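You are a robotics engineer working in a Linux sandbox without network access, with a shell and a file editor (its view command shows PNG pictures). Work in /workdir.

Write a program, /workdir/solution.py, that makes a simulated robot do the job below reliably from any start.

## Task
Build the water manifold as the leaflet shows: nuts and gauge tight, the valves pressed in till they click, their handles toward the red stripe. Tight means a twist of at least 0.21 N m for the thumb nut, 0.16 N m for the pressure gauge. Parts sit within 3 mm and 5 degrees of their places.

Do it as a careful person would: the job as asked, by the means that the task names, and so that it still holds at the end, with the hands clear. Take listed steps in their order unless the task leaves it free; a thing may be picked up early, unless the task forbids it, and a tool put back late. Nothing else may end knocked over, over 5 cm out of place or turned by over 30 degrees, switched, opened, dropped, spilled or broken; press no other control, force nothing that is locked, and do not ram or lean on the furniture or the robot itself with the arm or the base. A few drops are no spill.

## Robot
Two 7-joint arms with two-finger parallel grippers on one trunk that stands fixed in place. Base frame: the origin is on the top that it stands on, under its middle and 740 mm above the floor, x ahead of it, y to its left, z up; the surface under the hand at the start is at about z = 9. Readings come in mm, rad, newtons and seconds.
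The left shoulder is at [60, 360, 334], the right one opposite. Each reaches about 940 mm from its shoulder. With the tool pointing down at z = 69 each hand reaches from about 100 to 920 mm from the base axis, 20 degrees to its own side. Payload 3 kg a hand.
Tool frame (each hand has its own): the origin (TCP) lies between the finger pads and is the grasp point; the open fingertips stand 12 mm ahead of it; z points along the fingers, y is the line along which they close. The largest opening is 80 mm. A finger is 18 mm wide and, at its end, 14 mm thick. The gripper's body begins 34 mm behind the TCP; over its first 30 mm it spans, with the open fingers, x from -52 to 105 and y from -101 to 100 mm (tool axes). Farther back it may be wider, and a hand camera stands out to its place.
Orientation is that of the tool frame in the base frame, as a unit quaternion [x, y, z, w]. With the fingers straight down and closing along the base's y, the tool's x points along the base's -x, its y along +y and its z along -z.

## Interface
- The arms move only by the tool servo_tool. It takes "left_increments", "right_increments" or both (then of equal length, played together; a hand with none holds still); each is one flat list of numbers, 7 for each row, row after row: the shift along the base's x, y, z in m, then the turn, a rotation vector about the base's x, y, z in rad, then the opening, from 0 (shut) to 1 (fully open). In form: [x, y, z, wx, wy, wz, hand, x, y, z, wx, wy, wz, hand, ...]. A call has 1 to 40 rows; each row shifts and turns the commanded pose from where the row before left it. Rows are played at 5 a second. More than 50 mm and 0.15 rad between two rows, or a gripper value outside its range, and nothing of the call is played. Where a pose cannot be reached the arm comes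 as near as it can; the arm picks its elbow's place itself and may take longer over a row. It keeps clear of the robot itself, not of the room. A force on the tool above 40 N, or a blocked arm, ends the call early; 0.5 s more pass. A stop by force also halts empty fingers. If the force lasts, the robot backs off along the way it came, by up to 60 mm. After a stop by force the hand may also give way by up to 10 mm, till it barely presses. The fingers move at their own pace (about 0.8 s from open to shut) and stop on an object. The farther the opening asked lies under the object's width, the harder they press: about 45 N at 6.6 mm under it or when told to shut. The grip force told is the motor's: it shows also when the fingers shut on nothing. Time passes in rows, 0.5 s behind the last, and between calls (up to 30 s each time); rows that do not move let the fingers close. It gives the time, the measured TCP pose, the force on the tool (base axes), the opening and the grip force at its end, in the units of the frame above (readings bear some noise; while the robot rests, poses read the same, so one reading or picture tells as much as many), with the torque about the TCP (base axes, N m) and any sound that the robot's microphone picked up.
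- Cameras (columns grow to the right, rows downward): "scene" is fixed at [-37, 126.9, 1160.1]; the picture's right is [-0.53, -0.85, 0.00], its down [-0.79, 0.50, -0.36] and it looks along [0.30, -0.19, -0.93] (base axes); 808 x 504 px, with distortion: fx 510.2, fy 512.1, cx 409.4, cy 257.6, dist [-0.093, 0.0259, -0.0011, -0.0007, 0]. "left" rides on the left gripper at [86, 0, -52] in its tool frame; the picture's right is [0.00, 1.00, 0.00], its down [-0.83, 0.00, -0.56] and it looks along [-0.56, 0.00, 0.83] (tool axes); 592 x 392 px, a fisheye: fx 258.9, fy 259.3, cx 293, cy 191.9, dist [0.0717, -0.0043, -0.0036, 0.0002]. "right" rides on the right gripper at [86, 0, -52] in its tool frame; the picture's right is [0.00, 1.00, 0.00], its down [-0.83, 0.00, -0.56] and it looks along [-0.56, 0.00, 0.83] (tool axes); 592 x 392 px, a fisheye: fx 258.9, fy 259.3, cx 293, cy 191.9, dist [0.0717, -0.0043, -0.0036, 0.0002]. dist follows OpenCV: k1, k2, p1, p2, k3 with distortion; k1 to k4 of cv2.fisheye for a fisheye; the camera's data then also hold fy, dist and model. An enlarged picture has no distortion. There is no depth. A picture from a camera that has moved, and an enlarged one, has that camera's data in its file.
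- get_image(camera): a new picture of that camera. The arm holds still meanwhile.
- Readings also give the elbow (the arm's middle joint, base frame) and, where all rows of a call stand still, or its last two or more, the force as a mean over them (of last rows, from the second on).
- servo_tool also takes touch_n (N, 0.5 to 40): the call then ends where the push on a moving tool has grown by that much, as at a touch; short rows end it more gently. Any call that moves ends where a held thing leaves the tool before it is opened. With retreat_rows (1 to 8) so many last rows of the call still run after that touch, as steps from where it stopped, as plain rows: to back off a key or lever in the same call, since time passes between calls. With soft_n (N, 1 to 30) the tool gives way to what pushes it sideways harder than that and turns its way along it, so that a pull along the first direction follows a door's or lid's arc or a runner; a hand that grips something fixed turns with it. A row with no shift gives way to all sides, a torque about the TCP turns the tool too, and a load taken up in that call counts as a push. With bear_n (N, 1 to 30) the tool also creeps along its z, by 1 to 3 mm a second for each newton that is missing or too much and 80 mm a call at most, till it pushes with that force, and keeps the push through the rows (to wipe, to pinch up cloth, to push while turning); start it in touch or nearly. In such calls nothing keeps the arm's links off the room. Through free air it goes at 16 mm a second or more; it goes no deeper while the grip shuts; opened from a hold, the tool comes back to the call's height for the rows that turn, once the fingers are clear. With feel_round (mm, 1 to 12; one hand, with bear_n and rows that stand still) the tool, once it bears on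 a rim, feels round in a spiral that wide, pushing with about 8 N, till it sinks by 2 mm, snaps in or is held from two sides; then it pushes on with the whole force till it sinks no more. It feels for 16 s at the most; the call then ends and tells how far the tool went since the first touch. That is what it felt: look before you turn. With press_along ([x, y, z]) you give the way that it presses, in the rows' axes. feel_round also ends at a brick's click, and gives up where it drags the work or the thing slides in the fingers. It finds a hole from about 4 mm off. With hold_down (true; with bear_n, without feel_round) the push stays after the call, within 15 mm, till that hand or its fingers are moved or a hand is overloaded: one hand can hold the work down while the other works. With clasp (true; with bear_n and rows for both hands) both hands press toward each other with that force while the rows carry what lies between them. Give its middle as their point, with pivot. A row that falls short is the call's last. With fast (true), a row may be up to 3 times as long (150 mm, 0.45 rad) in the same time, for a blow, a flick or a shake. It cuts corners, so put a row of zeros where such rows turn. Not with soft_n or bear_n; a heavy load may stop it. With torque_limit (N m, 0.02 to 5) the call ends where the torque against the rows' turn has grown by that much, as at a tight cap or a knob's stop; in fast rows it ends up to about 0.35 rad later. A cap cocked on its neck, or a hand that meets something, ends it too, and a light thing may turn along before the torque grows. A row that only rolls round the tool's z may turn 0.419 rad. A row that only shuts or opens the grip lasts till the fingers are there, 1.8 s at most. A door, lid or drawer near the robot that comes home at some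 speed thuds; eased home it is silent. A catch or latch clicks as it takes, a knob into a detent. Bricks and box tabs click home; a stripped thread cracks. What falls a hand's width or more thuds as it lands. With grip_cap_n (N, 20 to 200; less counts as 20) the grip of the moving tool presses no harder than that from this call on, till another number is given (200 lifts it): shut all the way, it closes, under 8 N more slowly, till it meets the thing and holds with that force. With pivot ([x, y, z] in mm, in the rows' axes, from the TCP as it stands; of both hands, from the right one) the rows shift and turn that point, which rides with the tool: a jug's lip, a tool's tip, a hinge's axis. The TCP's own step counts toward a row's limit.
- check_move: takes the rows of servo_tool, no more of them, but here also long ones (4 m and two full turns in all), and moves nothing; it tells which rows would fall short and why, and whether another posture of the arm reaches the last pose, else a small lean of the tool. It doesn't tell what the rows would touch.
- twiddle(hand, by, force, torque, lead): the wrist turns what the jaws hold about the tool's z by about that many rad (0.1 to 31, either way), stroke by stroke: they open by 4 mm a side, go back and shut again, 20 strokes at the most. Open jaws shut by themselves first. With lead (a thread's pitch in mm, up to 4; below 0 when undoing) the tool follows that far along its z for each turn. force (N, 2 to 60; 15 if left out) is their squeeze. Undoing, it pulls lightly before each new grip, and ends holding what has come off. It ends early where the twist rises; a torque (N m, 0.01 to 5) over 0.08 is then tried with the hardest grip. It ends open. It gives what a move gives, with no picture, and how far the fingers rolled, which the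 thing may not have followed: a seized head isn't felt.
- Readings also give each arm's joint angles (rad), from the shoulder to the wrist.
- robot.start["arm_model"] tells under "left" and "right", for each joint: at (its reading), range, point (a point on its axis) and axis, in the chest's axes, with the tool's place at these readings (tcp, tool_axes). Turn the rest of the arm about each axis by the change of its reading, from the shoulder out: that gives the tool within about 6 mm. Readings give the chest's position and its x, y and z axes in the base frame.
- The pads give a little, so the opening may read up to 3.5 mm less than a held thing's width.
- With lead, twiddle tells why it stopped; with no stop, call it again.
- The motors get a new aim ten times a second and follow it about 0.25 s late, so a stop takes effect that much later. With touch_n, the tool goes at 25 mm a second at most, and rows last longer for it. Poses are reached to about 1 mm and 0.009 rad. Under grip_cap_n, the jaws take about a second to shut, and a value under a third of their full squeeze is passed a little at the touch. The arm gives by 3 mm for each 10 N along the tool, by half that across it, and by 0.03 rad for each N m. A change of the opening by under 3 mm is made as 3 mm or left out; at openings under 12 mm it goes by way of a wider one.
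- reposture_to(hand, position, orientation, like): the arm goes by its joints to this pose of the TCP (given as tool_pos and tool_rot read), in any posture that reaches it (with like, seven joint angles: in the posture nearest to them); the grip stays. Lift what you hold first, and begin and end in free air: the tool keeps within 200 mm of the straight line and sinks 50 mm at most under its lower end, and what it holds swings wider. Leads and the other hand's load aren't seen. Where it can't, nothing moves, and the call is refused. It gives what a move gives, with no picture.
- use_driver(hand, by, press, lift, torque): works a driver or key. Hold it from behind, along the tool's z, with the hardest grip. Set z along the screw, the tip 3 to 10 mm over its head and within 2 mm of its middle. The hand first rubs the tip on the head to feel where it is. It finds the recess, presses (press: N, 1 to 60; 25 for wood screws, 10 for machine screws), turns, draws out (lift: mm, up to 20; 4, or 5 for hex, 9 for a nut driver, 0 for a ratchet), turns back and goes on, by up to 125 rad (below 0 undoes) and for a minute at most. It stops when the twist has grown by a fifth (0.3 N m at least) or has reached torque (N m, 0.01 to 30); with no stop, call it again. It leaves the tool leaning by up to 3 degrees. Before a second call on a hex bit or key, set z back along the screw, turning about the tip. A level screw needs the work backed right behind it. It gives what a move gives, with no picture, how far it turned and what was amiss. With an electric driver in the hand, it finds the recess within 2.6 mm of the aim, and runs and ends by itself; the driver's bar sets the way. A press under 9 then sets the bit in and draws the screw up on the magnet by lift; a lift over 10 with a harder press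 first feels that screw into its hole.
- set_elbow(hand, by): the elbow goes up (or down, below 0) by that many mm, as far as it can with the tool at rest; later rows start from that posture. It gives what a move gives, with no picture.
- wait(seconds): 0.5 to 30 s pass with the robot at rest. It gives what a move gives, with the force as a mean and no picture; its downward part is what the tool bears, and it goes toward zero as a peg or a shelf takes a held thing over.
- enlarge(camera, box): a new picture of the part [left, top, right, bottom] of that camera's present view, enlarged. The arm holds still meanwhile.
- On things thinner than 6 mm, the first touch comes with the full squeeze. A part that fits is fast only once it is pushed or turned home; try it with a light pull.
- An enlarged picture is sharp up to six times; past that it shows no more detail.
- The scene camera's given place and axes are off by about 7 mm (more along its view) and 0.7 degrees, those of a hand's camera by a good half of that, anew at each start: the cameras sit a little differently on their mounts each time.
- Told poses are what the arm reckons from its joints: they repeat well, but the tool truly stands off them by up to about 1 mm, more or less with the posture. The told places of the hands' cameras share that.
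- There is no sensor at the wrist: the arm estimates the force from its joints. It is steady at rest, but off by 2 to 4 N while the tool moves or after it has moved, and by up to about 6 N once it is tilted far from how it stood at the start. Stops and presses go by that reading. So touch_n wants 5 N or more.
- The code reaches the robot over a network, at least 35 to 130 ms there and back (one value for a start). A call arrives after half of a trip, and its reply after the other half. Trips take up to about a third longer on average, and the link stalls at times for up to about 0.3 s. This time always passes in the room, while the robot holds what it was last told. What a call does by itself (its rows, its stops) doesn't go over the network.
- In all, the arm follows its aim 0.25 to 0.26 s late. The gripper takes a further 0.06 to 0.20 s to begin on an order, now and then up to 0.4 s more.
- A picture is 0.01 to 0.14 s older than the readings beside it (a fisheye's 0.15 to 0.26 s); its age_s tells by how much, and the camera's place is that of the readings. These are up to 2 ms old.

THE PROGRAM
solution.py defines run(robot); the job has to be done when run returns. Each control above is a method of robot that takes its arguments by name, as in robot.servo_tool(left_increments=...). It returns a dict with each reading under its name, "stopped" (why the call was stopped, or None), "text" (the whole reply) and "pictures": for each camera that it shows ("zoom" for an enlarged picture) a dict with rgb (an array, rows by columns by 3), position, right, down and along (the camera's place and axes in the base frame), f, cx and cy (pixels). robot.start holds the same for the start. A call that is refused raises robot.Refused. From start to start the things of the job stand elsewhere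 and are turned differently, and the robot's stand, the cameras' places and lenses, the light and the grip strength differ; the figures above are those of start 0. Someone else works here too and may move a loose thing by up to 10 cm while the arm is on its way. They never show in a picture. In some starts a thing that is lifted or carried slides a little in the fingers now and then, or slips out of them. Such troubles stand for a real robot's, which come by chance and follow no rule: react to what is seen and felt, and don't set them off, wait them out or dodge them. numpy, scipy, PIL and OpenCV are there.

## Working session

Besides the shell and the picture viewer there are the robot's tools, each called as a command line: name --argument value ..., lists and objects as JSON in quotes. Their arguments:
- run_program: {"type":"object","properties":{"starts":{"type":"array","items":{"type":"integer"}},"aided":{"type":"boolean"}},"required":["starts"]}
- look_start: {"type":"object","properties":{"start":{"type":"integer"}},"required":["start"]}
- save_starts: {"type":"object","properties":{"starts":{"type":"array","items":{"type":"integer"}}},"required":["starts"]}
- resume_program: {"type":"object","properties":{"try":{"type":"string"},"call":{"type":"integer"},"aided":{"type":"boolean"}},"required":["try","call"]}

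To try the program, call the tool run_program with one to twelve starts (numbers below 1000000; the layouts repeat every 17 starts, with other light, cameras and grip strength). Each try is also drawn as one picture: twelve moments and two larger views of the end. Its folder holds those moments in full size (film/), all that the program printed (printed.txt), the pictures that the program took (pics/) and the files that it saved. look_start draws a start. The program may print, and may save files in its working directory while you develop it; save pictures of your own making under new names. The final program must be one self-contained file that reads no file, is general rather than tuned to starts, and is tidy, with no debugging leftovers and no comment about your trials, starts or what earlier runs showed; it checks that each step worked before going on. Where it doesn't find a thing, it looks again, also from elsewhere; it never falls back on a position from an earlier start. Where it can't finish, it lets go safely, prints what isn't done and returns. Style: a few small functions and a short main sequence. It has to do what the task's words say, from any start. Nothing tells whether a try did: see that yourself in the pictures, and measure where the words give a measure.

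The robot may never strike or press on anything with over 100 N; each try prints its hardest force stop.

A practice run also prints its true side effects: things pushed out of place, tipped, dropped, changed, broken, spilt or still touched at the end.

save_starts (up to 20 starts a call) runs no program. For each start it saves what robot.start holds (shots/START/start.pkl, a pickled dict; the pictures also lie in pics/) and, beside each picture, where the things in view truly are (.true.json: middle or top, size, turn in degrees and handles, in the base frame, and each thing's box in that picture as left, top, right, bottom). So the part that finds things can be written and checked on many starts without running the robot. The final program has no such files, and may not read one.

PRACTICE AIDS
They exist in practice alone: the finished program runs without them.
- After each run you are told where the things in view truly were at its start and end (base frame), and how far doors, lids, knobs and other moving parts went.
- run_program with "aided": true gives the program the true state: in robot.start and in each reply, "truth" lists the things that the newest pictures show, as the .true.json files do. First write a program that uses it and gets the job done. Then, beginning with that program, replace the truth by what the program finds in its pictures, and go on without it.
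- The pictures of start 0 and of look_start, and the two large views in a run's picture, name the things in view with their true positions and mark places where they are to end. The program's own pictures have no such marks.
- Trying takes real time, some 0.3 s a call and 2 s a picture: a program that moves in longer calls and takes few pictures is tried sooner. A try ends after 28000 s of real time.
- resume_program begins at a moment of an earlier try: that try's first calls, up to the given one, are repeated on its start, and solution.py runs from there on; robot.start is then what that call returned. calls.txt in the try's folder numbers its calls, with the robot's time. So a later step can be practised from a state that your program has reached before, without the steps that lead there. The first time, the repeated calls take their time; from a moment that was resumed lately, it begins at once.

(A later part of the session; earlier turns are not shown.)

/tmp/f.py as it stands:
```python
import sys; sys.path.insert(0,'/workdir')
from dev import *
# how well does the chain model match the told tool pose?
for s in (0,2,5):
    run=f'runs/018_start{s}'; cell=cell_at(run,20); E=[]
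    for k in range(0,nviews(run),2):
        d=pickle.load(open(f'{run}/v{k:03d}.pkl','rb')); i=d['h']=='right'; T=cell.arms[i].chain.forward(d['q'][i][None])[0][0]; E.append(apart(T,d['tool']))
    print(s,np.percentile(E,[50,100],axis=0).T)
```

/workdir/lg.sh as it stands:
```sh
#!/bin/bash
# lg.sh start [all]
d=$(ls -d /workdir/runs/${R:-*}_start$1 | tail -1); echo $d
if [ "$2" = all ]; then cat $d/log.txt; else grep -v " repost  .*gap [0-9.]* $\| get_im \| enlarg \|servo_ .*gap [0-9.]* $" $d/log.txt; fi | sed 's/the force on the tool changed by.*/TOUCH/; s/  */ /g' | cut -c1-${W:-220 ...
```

```bash
cd /workdir && R=030 W=200 ./lg.sh 94 all | awk '/SAVED s0/,0' | grep -v "^ \[" | head -150
```

```text
SAVED s0 call 58
59 112s/306 L repost [386.1 553.7 239.9] F [ 1. -1.3 -0.1] gap 80.0 
61 113s/308 L get_im [386.1 553.7 239.9] F [ 1.1 -1.4 -0.3] gap 80.0 17
62 118s/313 L repost [412.8 646.8 224.8] F [-0.1 -0.1 1. ] gap 80.0 
64 119s/314 L get_im [412.7 646.9 224.7] F [-0.1 0. 1.1] gap 80.0 18
 # search red bar [244.61 681.27 22.47] [-0. 0. 1.] score 1.73 ERR [-0.4 1.3 -0.5] tilt 0/0
 # search blue bar [365.5 574.87 22.48] [ 0. -0. 1.] score 1.66 ERR [-0.5 -0.1 -0.5] tilt 0/0
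65 127s/356 L servo_ d=[0. 0. 0.] [412.7 646.9 224.6] F [-0.1 0.1 1. ] gap 41.0 
66 131s/360 L repost [385.7 574.2 77.2] F [ 1.1 -0.4 3.1] gap 41.0 
 # pick blue bar left 41 [ 0. 8. 20.] [ 0. 0.26 -0.97] [-0.26 0.01 -0.97]
69 132s/361 L enlarg {'box': [249, 0, 351, 310]} [385.8 574.3 77.3] F [ 1.1 -0.3 3.1] gap 41.0 19
 # last look [ 0.66 -3.7 0.25] [ 0. 0. -0.09] q 0.51 ERR [ 0.2 -3.8 -0.3] tilt 0/0
70 135s/364 L servo_ {'touch_n': 8} d=[ -9.88 -3.62 -38.02] [375.9 569.9 39.7] F [0.4 0.1 1.6] gap 41.0 
71 136s/365 L servo_ {'touch_n': 8} d=[ -5.15 1.05 -19.74] [370.5 570.5 20.1] F [-0.5 -2.1 1.1] gap 41.0 
72 138s/367 L servo_ d=[0. 0. 0.] [370.9 570.3 20. ] F [ 0.7 -1.9 0.5] gap 30.0 
73 139s/369 L servo_ {'touch_n': 15} d=[ 0. 0. 15.] [370.4 570.9 34.9] F [-0.4 -0.7 -2. ] gap 30.0 
74 145s/376 L servo_ {'touch_n': 20} d=[ 10.98 -0.54 127.81] [381.3 570.1 162.7] F [ 0.6 -0.3 -2.7] gap 30.0 
76 146s/379 L get_im [381. 570.5 162.8] F [ 0.9 -0.8 -2.5] gap 30.0 20
 # hold blue bar [ 0.03 0.35 -0.05] [-0. 0.03 0.09] q 0.35 ERR [-67.8 3.1 -0.4] tilt 0/0
 # slid? [-8.2 0.29 -3.28] [-0. 0.97 0.1 ] q 0.48 score 0.29 ERR [-58.6 2.6 0.8] tilt 1/0
 # meet 29 [ 0. 36. 20.] [ 0. -0.26 0.97] [[ 0.03 -1. -0.06]
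77 156s/425 R servo_ d=[0. 0. 0.] [ 545.8 -179.5 295.7] F [-0.1 -0.2 1.3] gap 41.0 
78 158s/429 R repost [ 434.5 -223.7 397.8] F [ 0.3 0.4 -0.2] gap 41.0 
79 164s/449 L repost [402.8 497.1 285.7] F [-1.5 0.6 -2.7] gap 30.0 
80 166s/453 L repost [268.8 161.1 221.9] F [-0.9 1.4 0.6] gap 30.0 
81 169s/457 L repost [399.2 -41.1 202.3] F [-2.3 2.7 -0.6] gap 30.0 
82 172s/463 R repost [ 367. -133.8 191. ] F [ 0.4 -1.9 3.1] gap 41.0 
83 173s/465 R repost [ 426.3 -109. 210.3] F [ 3.6 -1.3 3.2] gap 41.0 
85 174s/468 R enlarg {'box': [233, 0, 340, 284]} [ 426.2 -109. 210.3] F [ 3.6 -1. 3.2] gap 41.0 21
87 175s/471 L get_im [399.3 -41. 202.2] F [-3.1 2.7 -0.2] gap 30.0 22
 # hold blue bar [ 0.02 -0.77 0.03] [ 0.05 -0. 0.06] q 0.64 ERR [ 58.3 -18.5 26.3] tilt 80/80
88 179s/477 R repost [ 533.3 -308.6 303.9] F [0.1 0.1 0.6] gap 41.0 
89 180s/479 R repost [ 434.6 -223.4 397.4] F [-0.1 -0.3 -0.5] gap 41.0 
90 189s/497 L repost [502.2 218.4 439.1] F [-1.7 -0.1 -3.1] gap 30.0 
91 192s/502 L repost [385. 318.7 185.9] F [ 0. -0.8 -2.2] gap 30.0 
93 193s/504 L get_im [384.7 318.5 185.4] F [ 0.5 -0.8 -1.7] gap 30.0 23
 # hold blue bar [ 0.04 0.47 -0.04] [0. 0.02 0.04] q 0.43 ERR [-0.2 67.3 -0.8] tilt 0/0
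 # slid? [-10.79 0.61 -3.41] [ 0.01 -0.26 -0.01] q 0.47 score 0.27 ERR [-0. 56.1 -0.4] tilt 0/0
 # aim [-0.3 0.85 0.01] q 0.48
94 203s/528 L servo_ {'touch_n': 8} d=[ -0.29 0.57 -111.48] [385.2 318.2 74. ] F [-0.2 -1.5 -2. ] gap 30.0 
96 204s/530 L get_im [385.2 318. 74.2] F [-0.3 -1.4 -2.4] gap 30.0 24
 # hold blue bar [ 0.01 -0.08 0.02] [ 0. -0.01 -0.06] q 0.30 ERR [-0.8 66.9 -1. ] tilt 0/0
 # slid? [-1.95 0.01 -2.47] [-0.01 4.43 0.07] q 0.47 score 0.28 ERR [-0.6 62.6 1.8] tilt 4/0
 # aim [-0.08 -0.53 0.21] q 0.43
97 210s/546 L servo_ {'touch_n': 8} d=[-0.48 -0.33 -7.06] [384.7 317.6 66.9] F [-1.8 0.4 -1.6] gap 30.0 
98 213s/551 L servo_ {'touch_n': 6} d=[ 0.02 0.07 -23.76] [385. 318. 43.8] F [-1.8 0.5 3.1] gap 30.0 
 # left [ 0.28 0.33 -2.34]
99 214s/552 L servo_ d=[0. 0. 0.] [384.9 317.7 42.8] F [-1.1 -0.1 -0.1] gap 37.0 
100 216s/554 L servo_ d=[ -0.08 -15.73 57.9 ] [384.3 302. 100.6] F [-0.9 -0.8 -0.6] gap 37.0 
102 217s/556 L get_im [384.5 302.1 100.5] F [-0.7 -0.8 -0.6] gap 37.0 25
103 220s/559 L repost [342.9 739.6 474. ] F [-0.8 0.3 -0.5] gap 37.0 
104 223s/561 R repost [387.8 300.1 238.3] F [ 0. 1.1 -0.6] gap 41.0 
106 224s/563 R get_im [387.9 300.1 238.3] F [-0.3 1. -0.7] gap 41.0 26
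 # sits blue bar [ 0.44 3.89 -4.96] [ 0.06 2.45 179.95] q 0.43 ERR [-0.7 45.4 -1.9] tilt 2/2
 # TROUBLE the blue bar did not sit in its place
107 228s/568 R repost [ 405. -160.8 397.6] F [ 0.9 0.4 -0.8] gap 41.0 
108 231s/572 L repost [424.1 575.9 310.9] F [-1.4 0.6 2.3] gap 37.0 
109 233s/574 L repost [403.5 277.5 261.6] F [0.4 0.1 0.1] gap 37.0 
111 234s/575 L get_im [404.2 277.6 261.9] F [-0.1 -0.6 0.4] gap 37.0 27
112 237s/579 L repost [265.6 533.2 497.5] F [ 0.1 -1.4 0.6] gap 37.0 
113 239s/581 R repost [373.4 215.7 246.3] F [ 0.4 -0.1 0.2] gap 41.0 
115 240s/583 R get_im [373.3 215.8 246.3] F [ 0.3 -0.1 0.1] gap 41.0 28
 # search blue bar [385.03 256.6 46.27] [-0.03 -0.04 1. ] score 1.19 ERR [-1. -0.4 0.3] tilt 3/2
 # search red valve [516.08 172.99 12.28] [ 0. 1. -0.] score 1.19 ERR [-0.9 -0. 0.3] tilt 90/91
 # search strap [486.92 343.29 8.42] [0. 0. 1.] score 1.57 ERR [-1.1 0.3 -0.6] tilt 0/0
116 251s/610 R repost [ 405.3 -161.4 397.4] F [-0.6 0.5 -0.2] gap 41.0 
117 253s/612 L repost [411.6 240.6 262.9] F [-1.3 -0.1 1.4] gap 37.0 
119 254s/614 L get_im [411.9 240.5 263.9] F [0.4 0.2 1.7] gap 37.0 29
120 257s/617 L repost [316.4 666. 398.3] F [ 0.3 -0.2 0.2] gap 37.0 
121 259s/618 R repost [383.9 169.7 248. ] F [-0.8 -0.2 -0.2] gap 41.0 
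123 260s/620 R get_im [384.1 169.5 248.3] F [-0.9 -0.4 -0.1] gap 41.0 30
 # search blue bar [384.98 256.66 46.19] [-0.03 -0.04 1. ] score 1.43 ERR [-1. -0.3 0.2] tilt 3/2
 # search red valve [516.3 172.83 12.31] [0. 1. 0.] score 1.16 ERR [-0.7 -0.2 0.3] tilt 90/91
 # search strap [487.22 342.92 8.47] [-0. -0. 1.] score 1.64 ERR [-0.8 -0.1 -0.5] tilt 0/0
124 273s/663 R servo_ d=[0. 0. 0.] [384.1 169.5 248.2] F [-0.9 -0.3 0. ] gap 41.0 
125 275s/664 R repost [386.9 254.3 103.1] F [0.7 0.8 0.5] gap 41.0 
 # pick blue bar right 41 [ 0. 8. 20.] [ 0. 0. -1.] [-0.03 -0.04 -1. ]
128 276s/666 R enlarg {'box': [220, 0, 354, 262]} [387.1 254. 103.4] F [0.8 0.8 0.8] gap 41.0 31
 # last look [0.23 0.04 0.1 ] [-0. -0. 0.18] q 0.77 ERR [-0.8 -0.3 0.3] tilt 3/2
129 278s/669 R servo_ {'touch_n': 8} d=[ -1.44 -1.27 -39.73] [385.2 252.3 63.3] F [0. 0.5 0.7] gap 41.0 
130 279s/670 R servo_ {'touch_n': 8} d=[ -0.11 -0.3 -19.61] [385.1 252.3 43.9] F [-0.3 0.1 1.1] gap 41.0 
131 281s/672 R servo_ d=[0. 0. 0.] [385.2 252.3 44. ] F [ 0.2 -0.2 1. ] gap 30.0 
132 282s/674 R servo_ {'touch_n': 15} d=[ 0. 0. 15.] [384.8 252.1 58.8] F [ 0.9 -0.8 -2.5] gap 30.0 
133 288s/681 R servo_ {'touch_n': 20} d=[ 1.24 1.61 129.23] [387. 253.7 188.3] F [-0.5 0.9 -3.1] gap 30.0 
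135 289s/684 R get_im [386.7 253.9 188.5] F [-0.8 0.9 -3.1] gap 30.0 32
 # hold blue bar [-0.18 0.06 -0.14] [0. 0.26 0.05] q 0.84 ERR [-0.3 0.6 -0.1] tilt 3/3
136 291s/688 R repost [384.3 319. 185.9] F [-0.8 0.9 -2.8] gap 30.0 
138 292s/691 R get_im [384.6 318.5 186.1] F [-0.6 1. -2.6] gap 30.0 33
 # hold blue bar [ 0.06 0.03 -0.19] [ 0. 0.1 -0. ] q 0.80 ERR [ 0.5 0.1 -0.2] tilt 0/0
 # aim [ 0.1 -0.45 0.01] q 0.57
139 299s/703 R servo_ {'touch_n': 8} d=[ 0.4 -0.45 -112.09] [385. 318.4 72.6] F [ 0.2 0. -2.6] gap 30.0 
141 300s/705 R get_im [385. 318.4 72.8] F [ 0. 0.3 -2.8] gap 30.0 34
 # hold blue bar [0.09 0.01 0.01] [-0. -0.03 0.02] q 0.80 ERR [-0.1 -0.2 -0.5] tilt 0/1
 # aim [ 0.42 -0.3 0.28] q 0.46
142 301s/707 R servo_ {'touch_n': 8} d=[ 0.33 -0.09 -5.5 ] [385. 318.4 67.2] F [-0.4 0.4 -2.7] gap 30.0 
143 304s/712 R servo_ {'touch_n': 6} d=[ 0.33 -0.09 -23.9 ] [385.2 318.4 46.3] F [-0.6 0.1 -0.8] gap 30.0 stopped in row 12 (right hand): TOUCH
 # left [-0.13 0.09 0. ]
144 306s/713 R servo_ d=[0. 0. 0.] [385.3 318.4 46.3] F [-0.6 0.1 0.6] gap 37.0 
145 308s/715 R servo_ d=[ 0.08 -0.08 60. ] [384.6 318.3 106.2] F [-0.7 -0.1 0. ] gap 37.0 
147 309s/717 R get_im [384.7 318.4 106. ] F [-0.7 0. 0.1] gap 37.0 35
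148 312s/721 R repost [ 365.9 -104.1 397.8] F [-0.4 1.1 0.2] gap 37.0 
149 315s/723 L repost [411.4 302.4 236.2] F [-1.1 0.3 1.5] gap 37.0 
151 316s/724 L get_im [411.6 302.9 236.4] F [-1. 0.2 1.5] gap 37.0 36
 # sits blue bar [-0.74 -0.45 0.16] [-0.03 0.64 -0.22] q 0.54 ERR [-0.6 -0.4 -0.1] tilt 1/0
SAVED s1 call 151
152 319s/728 L repost [275.3 680.2 240. ] F [-0.7 -1.9 0.6] gap 37.0 
154 320s/730 L get_im [275.5 680.1 239.9] F [-0.8 -2.2 0.8] gap 37.0 37
155 324s/733 L repost [220.6 765.5 224. ] F [-0.8 -0.4 0.3] gap 37.0 
157 325s/736 L get_im [220.8 765.4 224. ] F [-0.8 -0.4 0.4] gap 37.0 38
 # search red bar [243.99 680.12 22.31] [0. 0. 1.] score 1.67 ERR [-1. 0.1 -0.7] tilt 0/0
158 334s/756 L servo_ d=[0. 0. 0.] [220.8 765.4 224. ] F [-0.6 -0.2 0.5] gap 40.0 
159 337s/759 L repost [306.6 673. 93.9] F [-1. 0.5 3.6] gap 40.0 
 # pick red bar left 40 [ 0. -20.2 42.5] [ 0. 0.5 -0.87] [-0.5 0.05 -0.87]
162 338s/761 L enlarg {'box': [254, 0, 344, 331]} [306.6 673.1 94.1] F [-1.1 0.3 3.5] gap 40.0 39
 # last look [ 1.3 -0.09 0.02] [ 0. 0. -0.01] q 0.93 ERR [ 0.3 0. -0.7] tilt 0/0
163 341s/763 L servo_ {'touch_n': 8} d=[-18.75 2.35 -34.57] [288. 675.7 59.7] F [ 0. -0.4 3.2] gap 40.0 
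164 342s/764 L servo_ {'touch_n': 8} d=[-10.09 0.82 -17.49] [277.9 677. 42.4] F [-0.6 -1.1 1.5] gap 40.0 
165 344s/766 L servo_ d=[0. 0. 0.] [277.9 677. 42.5] F [-0.5 -0.9 1.7] gap 29.2 
166 345s/768 L servo_ {'touch_n': 15} d=[ 0. 0. 15.] [277.8 677. 57.8] F [-1.4 -0.1 -1.6] gap 29.2 
167 350s/775 L servo_ {'touch_n': 20} d=[ 20.92 -2.27 123.62] [299.3 675.1 180.9] F [-2.7 0.7 -1.2] gap 29.2 
169 352s/777 L get_im [299.1 675. 180.5] F [-2.6 0.7 -1.2] gap 29.2 40
 # hold red bar [-0.03 0.23 0.05] [-0.02 -0.04 0.17] q 0.17 ERR [-3.5 0.9 11.4] tilt 0/21
 # slid? [-12.28 0.23 -1.82] [ 0.08 -21.01 -0.5 ] q 0.87 score 0.59 ERR [0.7 0.2 0.8] tilt 21/21
 # meet 29 [ 0. 66. 20.] [ 0. 0. -1.] [[ 0.53 -0.29 -0.8 ]
170 364s/816 R servo_ d=[0. 0. 0.] [ 365.9 -103.6 398. ] F [-0.2 1.1 0.2] gap 41.0 
171 366s/819 R repost [ 458. -360.7 397.7] F [-0.4 0.7 -1.1] gap 41.0 
172 371s/834 L repost [535.1 423.6 226.2] F [ 0.2 0. -3.1] gap 29.2 
173 374s/837 L repost [358.7 50.1 233.7] F [ 0.7 -0.4 -3.9] gap 29.2 
174 375s/839 L repost [429.5 -66.5 212.2] F [-1.1 1.7 -2.3] gap 29.2 
175 380s/844 R repost [ 491.5 -143.1 222.1] F [ 0. -1. -0.2] gap 41.0 
177 380s/846 R enlarg {'box': [225, 0, 340, 328]} [ 491.4 -143.2 222.2] F [-0.1 -1.1 -0.1] gap 41.0 41
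179 382s/849 L get_im [429.4 -66.5 211.6] F [-0.4 1.7 -2.6] gap 29.2 42
 # hold red bar [-0.21 -0.46 0.58] [ 0.08 -0.18 -0.27] q 0.66 ERR [-1.3 -0.6 0.6] tilt 22/22
 # taker sees [-0.36 0.31 -0.08] [ 0.03 -0.04 0.16] q 0.90 ERR [-0.7 -0.5 0.5] tilt 22/22
180 384s/853 R servo_ {'touch_n': 8} d=[ 1.95 16.58 -37.4 ] [ 492.7 -127.4 184.2] F [-0.3 -0.4 -0.3] gap 41.0 
181 386s/855 R servo_ {'touch_n': 8} d=[ 0.53 8.35 -17.91] [ 493.6 -118.7 166.2] F [-0.2 -1. -0.2] gap 41.0 
182 387s/857 R servo_ d=[0. 0. 0.] [ 493.6 -118.7 166.2] F [-0.5 -1. -0.1] gap 30.0 
183 389s/860 L servo_ d=[0. 0. 0.] [429.4 -66.5 211.5] F [-0.5 2. -0.6] gap 41.2 
184 390s/861 L servo_ d=[-31.88 17.12 47.86] [423.8 -63.7 219.1] F [-1.2 1. -1. ] gap 41.2 
186 391s/863 R get_im [ 493.6 -118.7 165.7] F [-0.3 -0.9 0.1] gap 30.0 43
 # hold red bar [0.01 0.03 0.01] [0. 0.03 0.04] q 0.74 ERR [-0.6 -0.2 -0.3] tilt 22/22
187 394s/867 L repost [495.5 -9.2 235.2] F [-0.1 1.6 -1.2] gap 41.2 stopped (right hand): the force on the tool passed its limit at 52 N (the readings are from after the stop); the commanded pose is n
188 396s/870 L servo_ {'touch_n': 12} d=[ 0. 0. 50.] [494.9 -9.6 265. ] F [-0.6 1.1 -2.7] gap 41.2 
189 399s/877 L repost [415.7 706.6 265.5] F [-0.1 -1. 2.4] gap 41.2 
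190 401s/880 L repost [196.8 814. 474.3] F [-0.5 0. 0.5] gap 41.2 
191 409s/908 R repost [354.1 215. 188.1] F [-0.2 -0.9 -1.8] gap 25.8 
REFUSED right the red bar has slipped out
 # TROUBLE the red bar has slipped out
192 412s/912 R servo_ d=[0. 0. 0.] [295.1 374.7 186.2] F [-0.4 0.7 0.2] gap 0.0 
193 415s/915 R servo_ {'touch_n': 15} d=[ 0. 0. 60.] [294.5 374.5 246.5] F [ 0.2 0.5 -0.5] gap 0.0 
```

```bash
cd /workdir && ls && wc -l src/*.py && cat build.sh && cat lg.sh
```

```text
F.pkl
a.png
a1.py
a2.py
a3.py
a4.py
a_.py
ba.py
ba1.pkl
ba1.py
ba2.py
ba3.pkl
ba3.py
ba4.py
bak
build.sh
c1.py
data.py
dev.py
devlog.py
e_.py
ed.py
ends.py
flip.py
g1.py
h1.py
h2.py
h3.py
h4.py
hdata.py
holds.pkl
hv.py
hv2.py
hv3.py
hv4.py
kfail.py
klog.sh
ksim.py
lg.sh
lib0.py
log.txt
mont.py
none.py
p1.pkl
p1.py
pdata.py
pics
plot.py
runs
shots
solution.py
src
start0
sw.py
t1.py
t2.py
t3.py
t4.py
t5.py
t6.py
t7.py
t8.py
t9.py
tl.py
torq.py
yaws.py
zm.py
  118 src/arm.py
  163 src/find.py
  118 src/geom.py
   98 src/kin.py
  202 src/main.py
  168 src/move.py
  185 src/plan.py
  149 src/see.py
   82 src/shapes.py
  102 src/view.py
  240 src/work.py
 1625 total
#!/bin/bash
# usage: build.sh [extra dev files]
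cd /workdir
for f in geom shapes view see kin arm move find plan work main; do [ -f src/$f.py ] && cat src/$f.py; done > solution.py
for f in $([ $# -gt 0 ] && echo devlog.py) "$@"; do cat $f >> solution.py; done
python3 -c "import ast;ast.parse(open('/workdir/solution.py').read())"
#!/bin/bash
# lg.sh start [all]
d=$(ls -d /workdir/runs/${R:-*}_start$1 | tail -1); echo $d
if [ "$2" = all ]; then cat $d/log.txt; else grep -v " repost  .*gap [0-9.]* $\| get_im \| enlarg \|servo_ .*gap [0-9.]* $" $d/log.txt; fi | sed 's/the force on the tool changed by.*/TOUCH/; s/  */ /g' | cut -c1-${W:-220}
```

```bash
cd /workdir && R=030 W=220 ./lg.sh 94 all | tail -70
```

```text
290 661s/1246 R get_im [286. 298.8 275.4] F [ 1.2 0.8 -1. ] gap 79.5 64
291 663s/1248 R repost [443.6 224.7 345.9] F [ 1.3 1.7 -0.7] gap 79.5 
292 666s/1251 L repost [221.2 470.8 641.7] F [0.7 0.1 0.2] gap 41.2 
293 668s/1253 L repost [248.6 201.4 622.5] F [-0.5 2.4 0. ] gap 41.2 
294 670s/1255 R repost [431.7 137.3 292.7] F [0.4 1. 0.6] gap 79.5 
295 672s/1256 R repost [242.9 217.3 259.2] F [ 0.1 0. -0.7] gap 79.5 
297 673s/1258 R get_im [242.8 217.3 259.1] F [ 0.2 0.1 -0.7] gap 79.5 65
 # search red bar [308.93 275.14 56.79] [-0.55 0.03 0.84] score 1.27 ERR [-1.1 -0.9 11.8] tilt 33/135
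 # search strap [488.18 343.58 8.38] [0. 0. 1.] score 1.24 ERR [ 0.2 0.6 -0.6] tilt 0/0
 # TROUBLE no way was found
298 686s/1281 R repost [ 466.7 -191.5 343.5] F [0. 0.8 0.5] gap 79.5 
299 688s/1283 R repost [ 406.1 -161. 398.4] F [0. 0.7 0.2] gap 79.5 
300 690s/1284 L repost [336.6 263.3 273.9] F [-0.1 -0.8 0.6] gap 41.2 
302 691s/1286 L get_im [336.6 263.3 274.1] F [-0.3 -1. 0.4] gap 41.2 66
303 694s/1292 L repost [398.5 570.2 366.8] F [-1.1 -0.7 0.1] gap 41.2 
304 697s/1294 L repost [343.6 739.5 473.9] F [-0.2 -0.7 -0.6] gap 41.2 
305 699s/1296 R repost [290.7 189.7 258.6] F [-0.2 0.1 -0.5] gap 79.5 
307 700s/1298 R get_im [291.1 189.6 259. ] F [-0.2 0.1 -0.4] gap 79.5 67
 # search red bar [307.6 275.63 56.8 ] [-0.55 0.03 0.84] score 1.39 ERR [-2.4 -0.4 11.8] tilt 33/135
 # search strap [486.3 342.68 8.45] [0. 0. 1.] score 1.23 ERR [-1.7 -0.3 -0.6] tilt 0/0
 # TROUBLE no way was found
308 710s/1317 R repost [ 365.6 -104.1 398.2] F [-0.4 0.8 1.2] gap 79.5 
309 713s/1319 L repost [418.7 500.5 378.2] F [-1.4 0.5 0.2] gap 41.2 
310 715s/1321 L repost [335.3 263.2 274.2] F [ 1.5 -0.1 2.4] gap 41.2 
312 716s/1322 L get_im [335.5 263.3 274.5] F [ 1.3 -0.1 2.4] gap 41.2 68
313 719s/1326 L repost [299. 450.6 464.4] F [-1.7 0.1 0.4] gap 41.2 
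314 721s/1328 L repost [343.9 740.3 473.7] F [-1.2 -0.7 -1. ] gap 41.2 
315 722s/1330 R repost [286.5 191.2 258.7] F [ 1.3 -0.1 -0.5] gap 79.5 
317 724s/1333 R get_im [286.5 190.9 258.8] F [ 1.4 0.1 -0.7] gap 79.5 69
 # search red bar [307.67 275.74 56.81] [-0.55 0.03 0.84] score 1.34 ERR [-2.3 -0.3 11.8] tilt 33/135
 # search strap [486.08 342.53 8.6 ] [0. 0. 1.] score 1.18 ERR [-1.9 -0.5 -0.4] tilt 0/0
 # TROUBLE no way was found
318 734s/1357 R repost [ 366.1 -103.9 398.1] F [0.3 0.8 0.9] gap 79.5 
319 737s/1360 L repost [327.1 498.7 369.4] F [-2. 1.5 1.8] gap 41.2 
320 738s/1361 L repost [336.9 267.6 273.6] F [-0.3 -0.4 1.3] gap 41.2 
322 740s/1363 L get_im [337. 267.8 273.7] F [-0.3 -0.5 1.3] gap 41.2 70
323 744s/1367 L repost [ 59.7 759.5 398.3] F [ 0.1 -1.4 0.2] gap 41.2 
324 746s/1369 R repost [329.6 191.6 258.8] F [ 0.8 -0.9 0.9] gap 79.5 
326 747s/1370 R get_im [329.7 191.4 259.1] F [ 0.9 -0.8 0.8] gap 79.5 71
 # search red bar [307.05 275.57 56.82] [-0.55 0.03 0.84] score 1.36 ERR [-2.9 -0.4 11.8] tilt 33/135
 # search strap [487.22 342.93 8.19] [ 0. -0. 1.] score 1.30 ERR [-0.8 -0.1 -0.8] tilt 0/0
 # TROUBLE no way was found
327 756s/1382 L repost [452.5 429.1 397.7] F [-0.6 -0.2 -1.1] gap 41.2 
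328 758s/1383 R repost [276. 281.4 274.6] F [1.2 0.3 0.1] gap 79.5 
330 759s/1385 R get_im [276.5 281. 274.6] F [1.5 0.5 0.4] gap 79.5 72
331 761s/1388 R repost [301.5 271.5 281.8] F [ 0.7 0.4 -0.2] gap 79.5 
332 762s/1389 R repost [459.5 152.6 275.1] F [ 1.1 0.8 -1.5] gap 79.5 
333 763s/1390 R repost [430.1 210. 342.7] F [ 1.5 0.4 -0.5] gap 79.5 
334 766s/1392 L repost [332.2 692.5 432.5] F [-0.2 0.1 -1.3] gap 41.2 
335 768s/1394 L repost [344. 739.2 473.8] F [-0.3 1. -0.3] gap 41.2 
336 771s/1396 R repost [280.7 192.5 258.5] F [0.3 0.1 1. ] gap 79.5 
338 772s/1397 R get_im [280.9 192.6 258.6] F [0.3 0.2 0.9] gap 79.5 73
 # search red bar [308.2 275.89 56.83] [-0.55 0.03 0.84] score 1.34 ERR [-1.8 -0.1 11.8] tilt 33/135
 # search strap [488.06 344.14 8.09] [-0. -0. 1.] score 1.32 ERR [ 0.1 1.1 -0.9] tilt 0/0
 # TROUBLE no way was found
339 781s/1411 R repost [ 366.3 -103.6 397.7] F [0.3 0.9 0.3] gap 79.5 
340 781s/1412 L get_im [344.3 738.9 473.8] F [-0.3 1.8 -0.4] gap 41.2 74
 # END hot water manifold [-29.8 -34.4 45.3] -95.0 135
 # END cold water manifold [45.2 12.5 49.2] -90.0 0
 # END clamp strap [173.4 448.4 8.6] -23.0 0
 # END clamp strap [148.2 32.4 9.2] -168.0 0
 # END hot outlet valve [ 243. -381.6 12.9] -4.0 91
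 # END hot outlet valve [ 177.1 -137.6 12.5] 166.0 91
 # END hot outlet valve [-177. -417.4 12.8] 98.0 91
 # END cold outlet valve [-225.9 -271.4 12.6] -84.0 91
 # END cold outlet valve [ 187. -508.6 13. ] -63.0 91
 # END cold outlet valve [-154.9 -319.4 12.7] 71.0 91
 # END thumb nut [ 129.1 -301.5 30.7] -91.0 0
 # END thumb nut [ 42. -403.5 30.8] -110.0 0
 # END pressure gauge [-137.9 -199.4 18.5] 56.0 46
```

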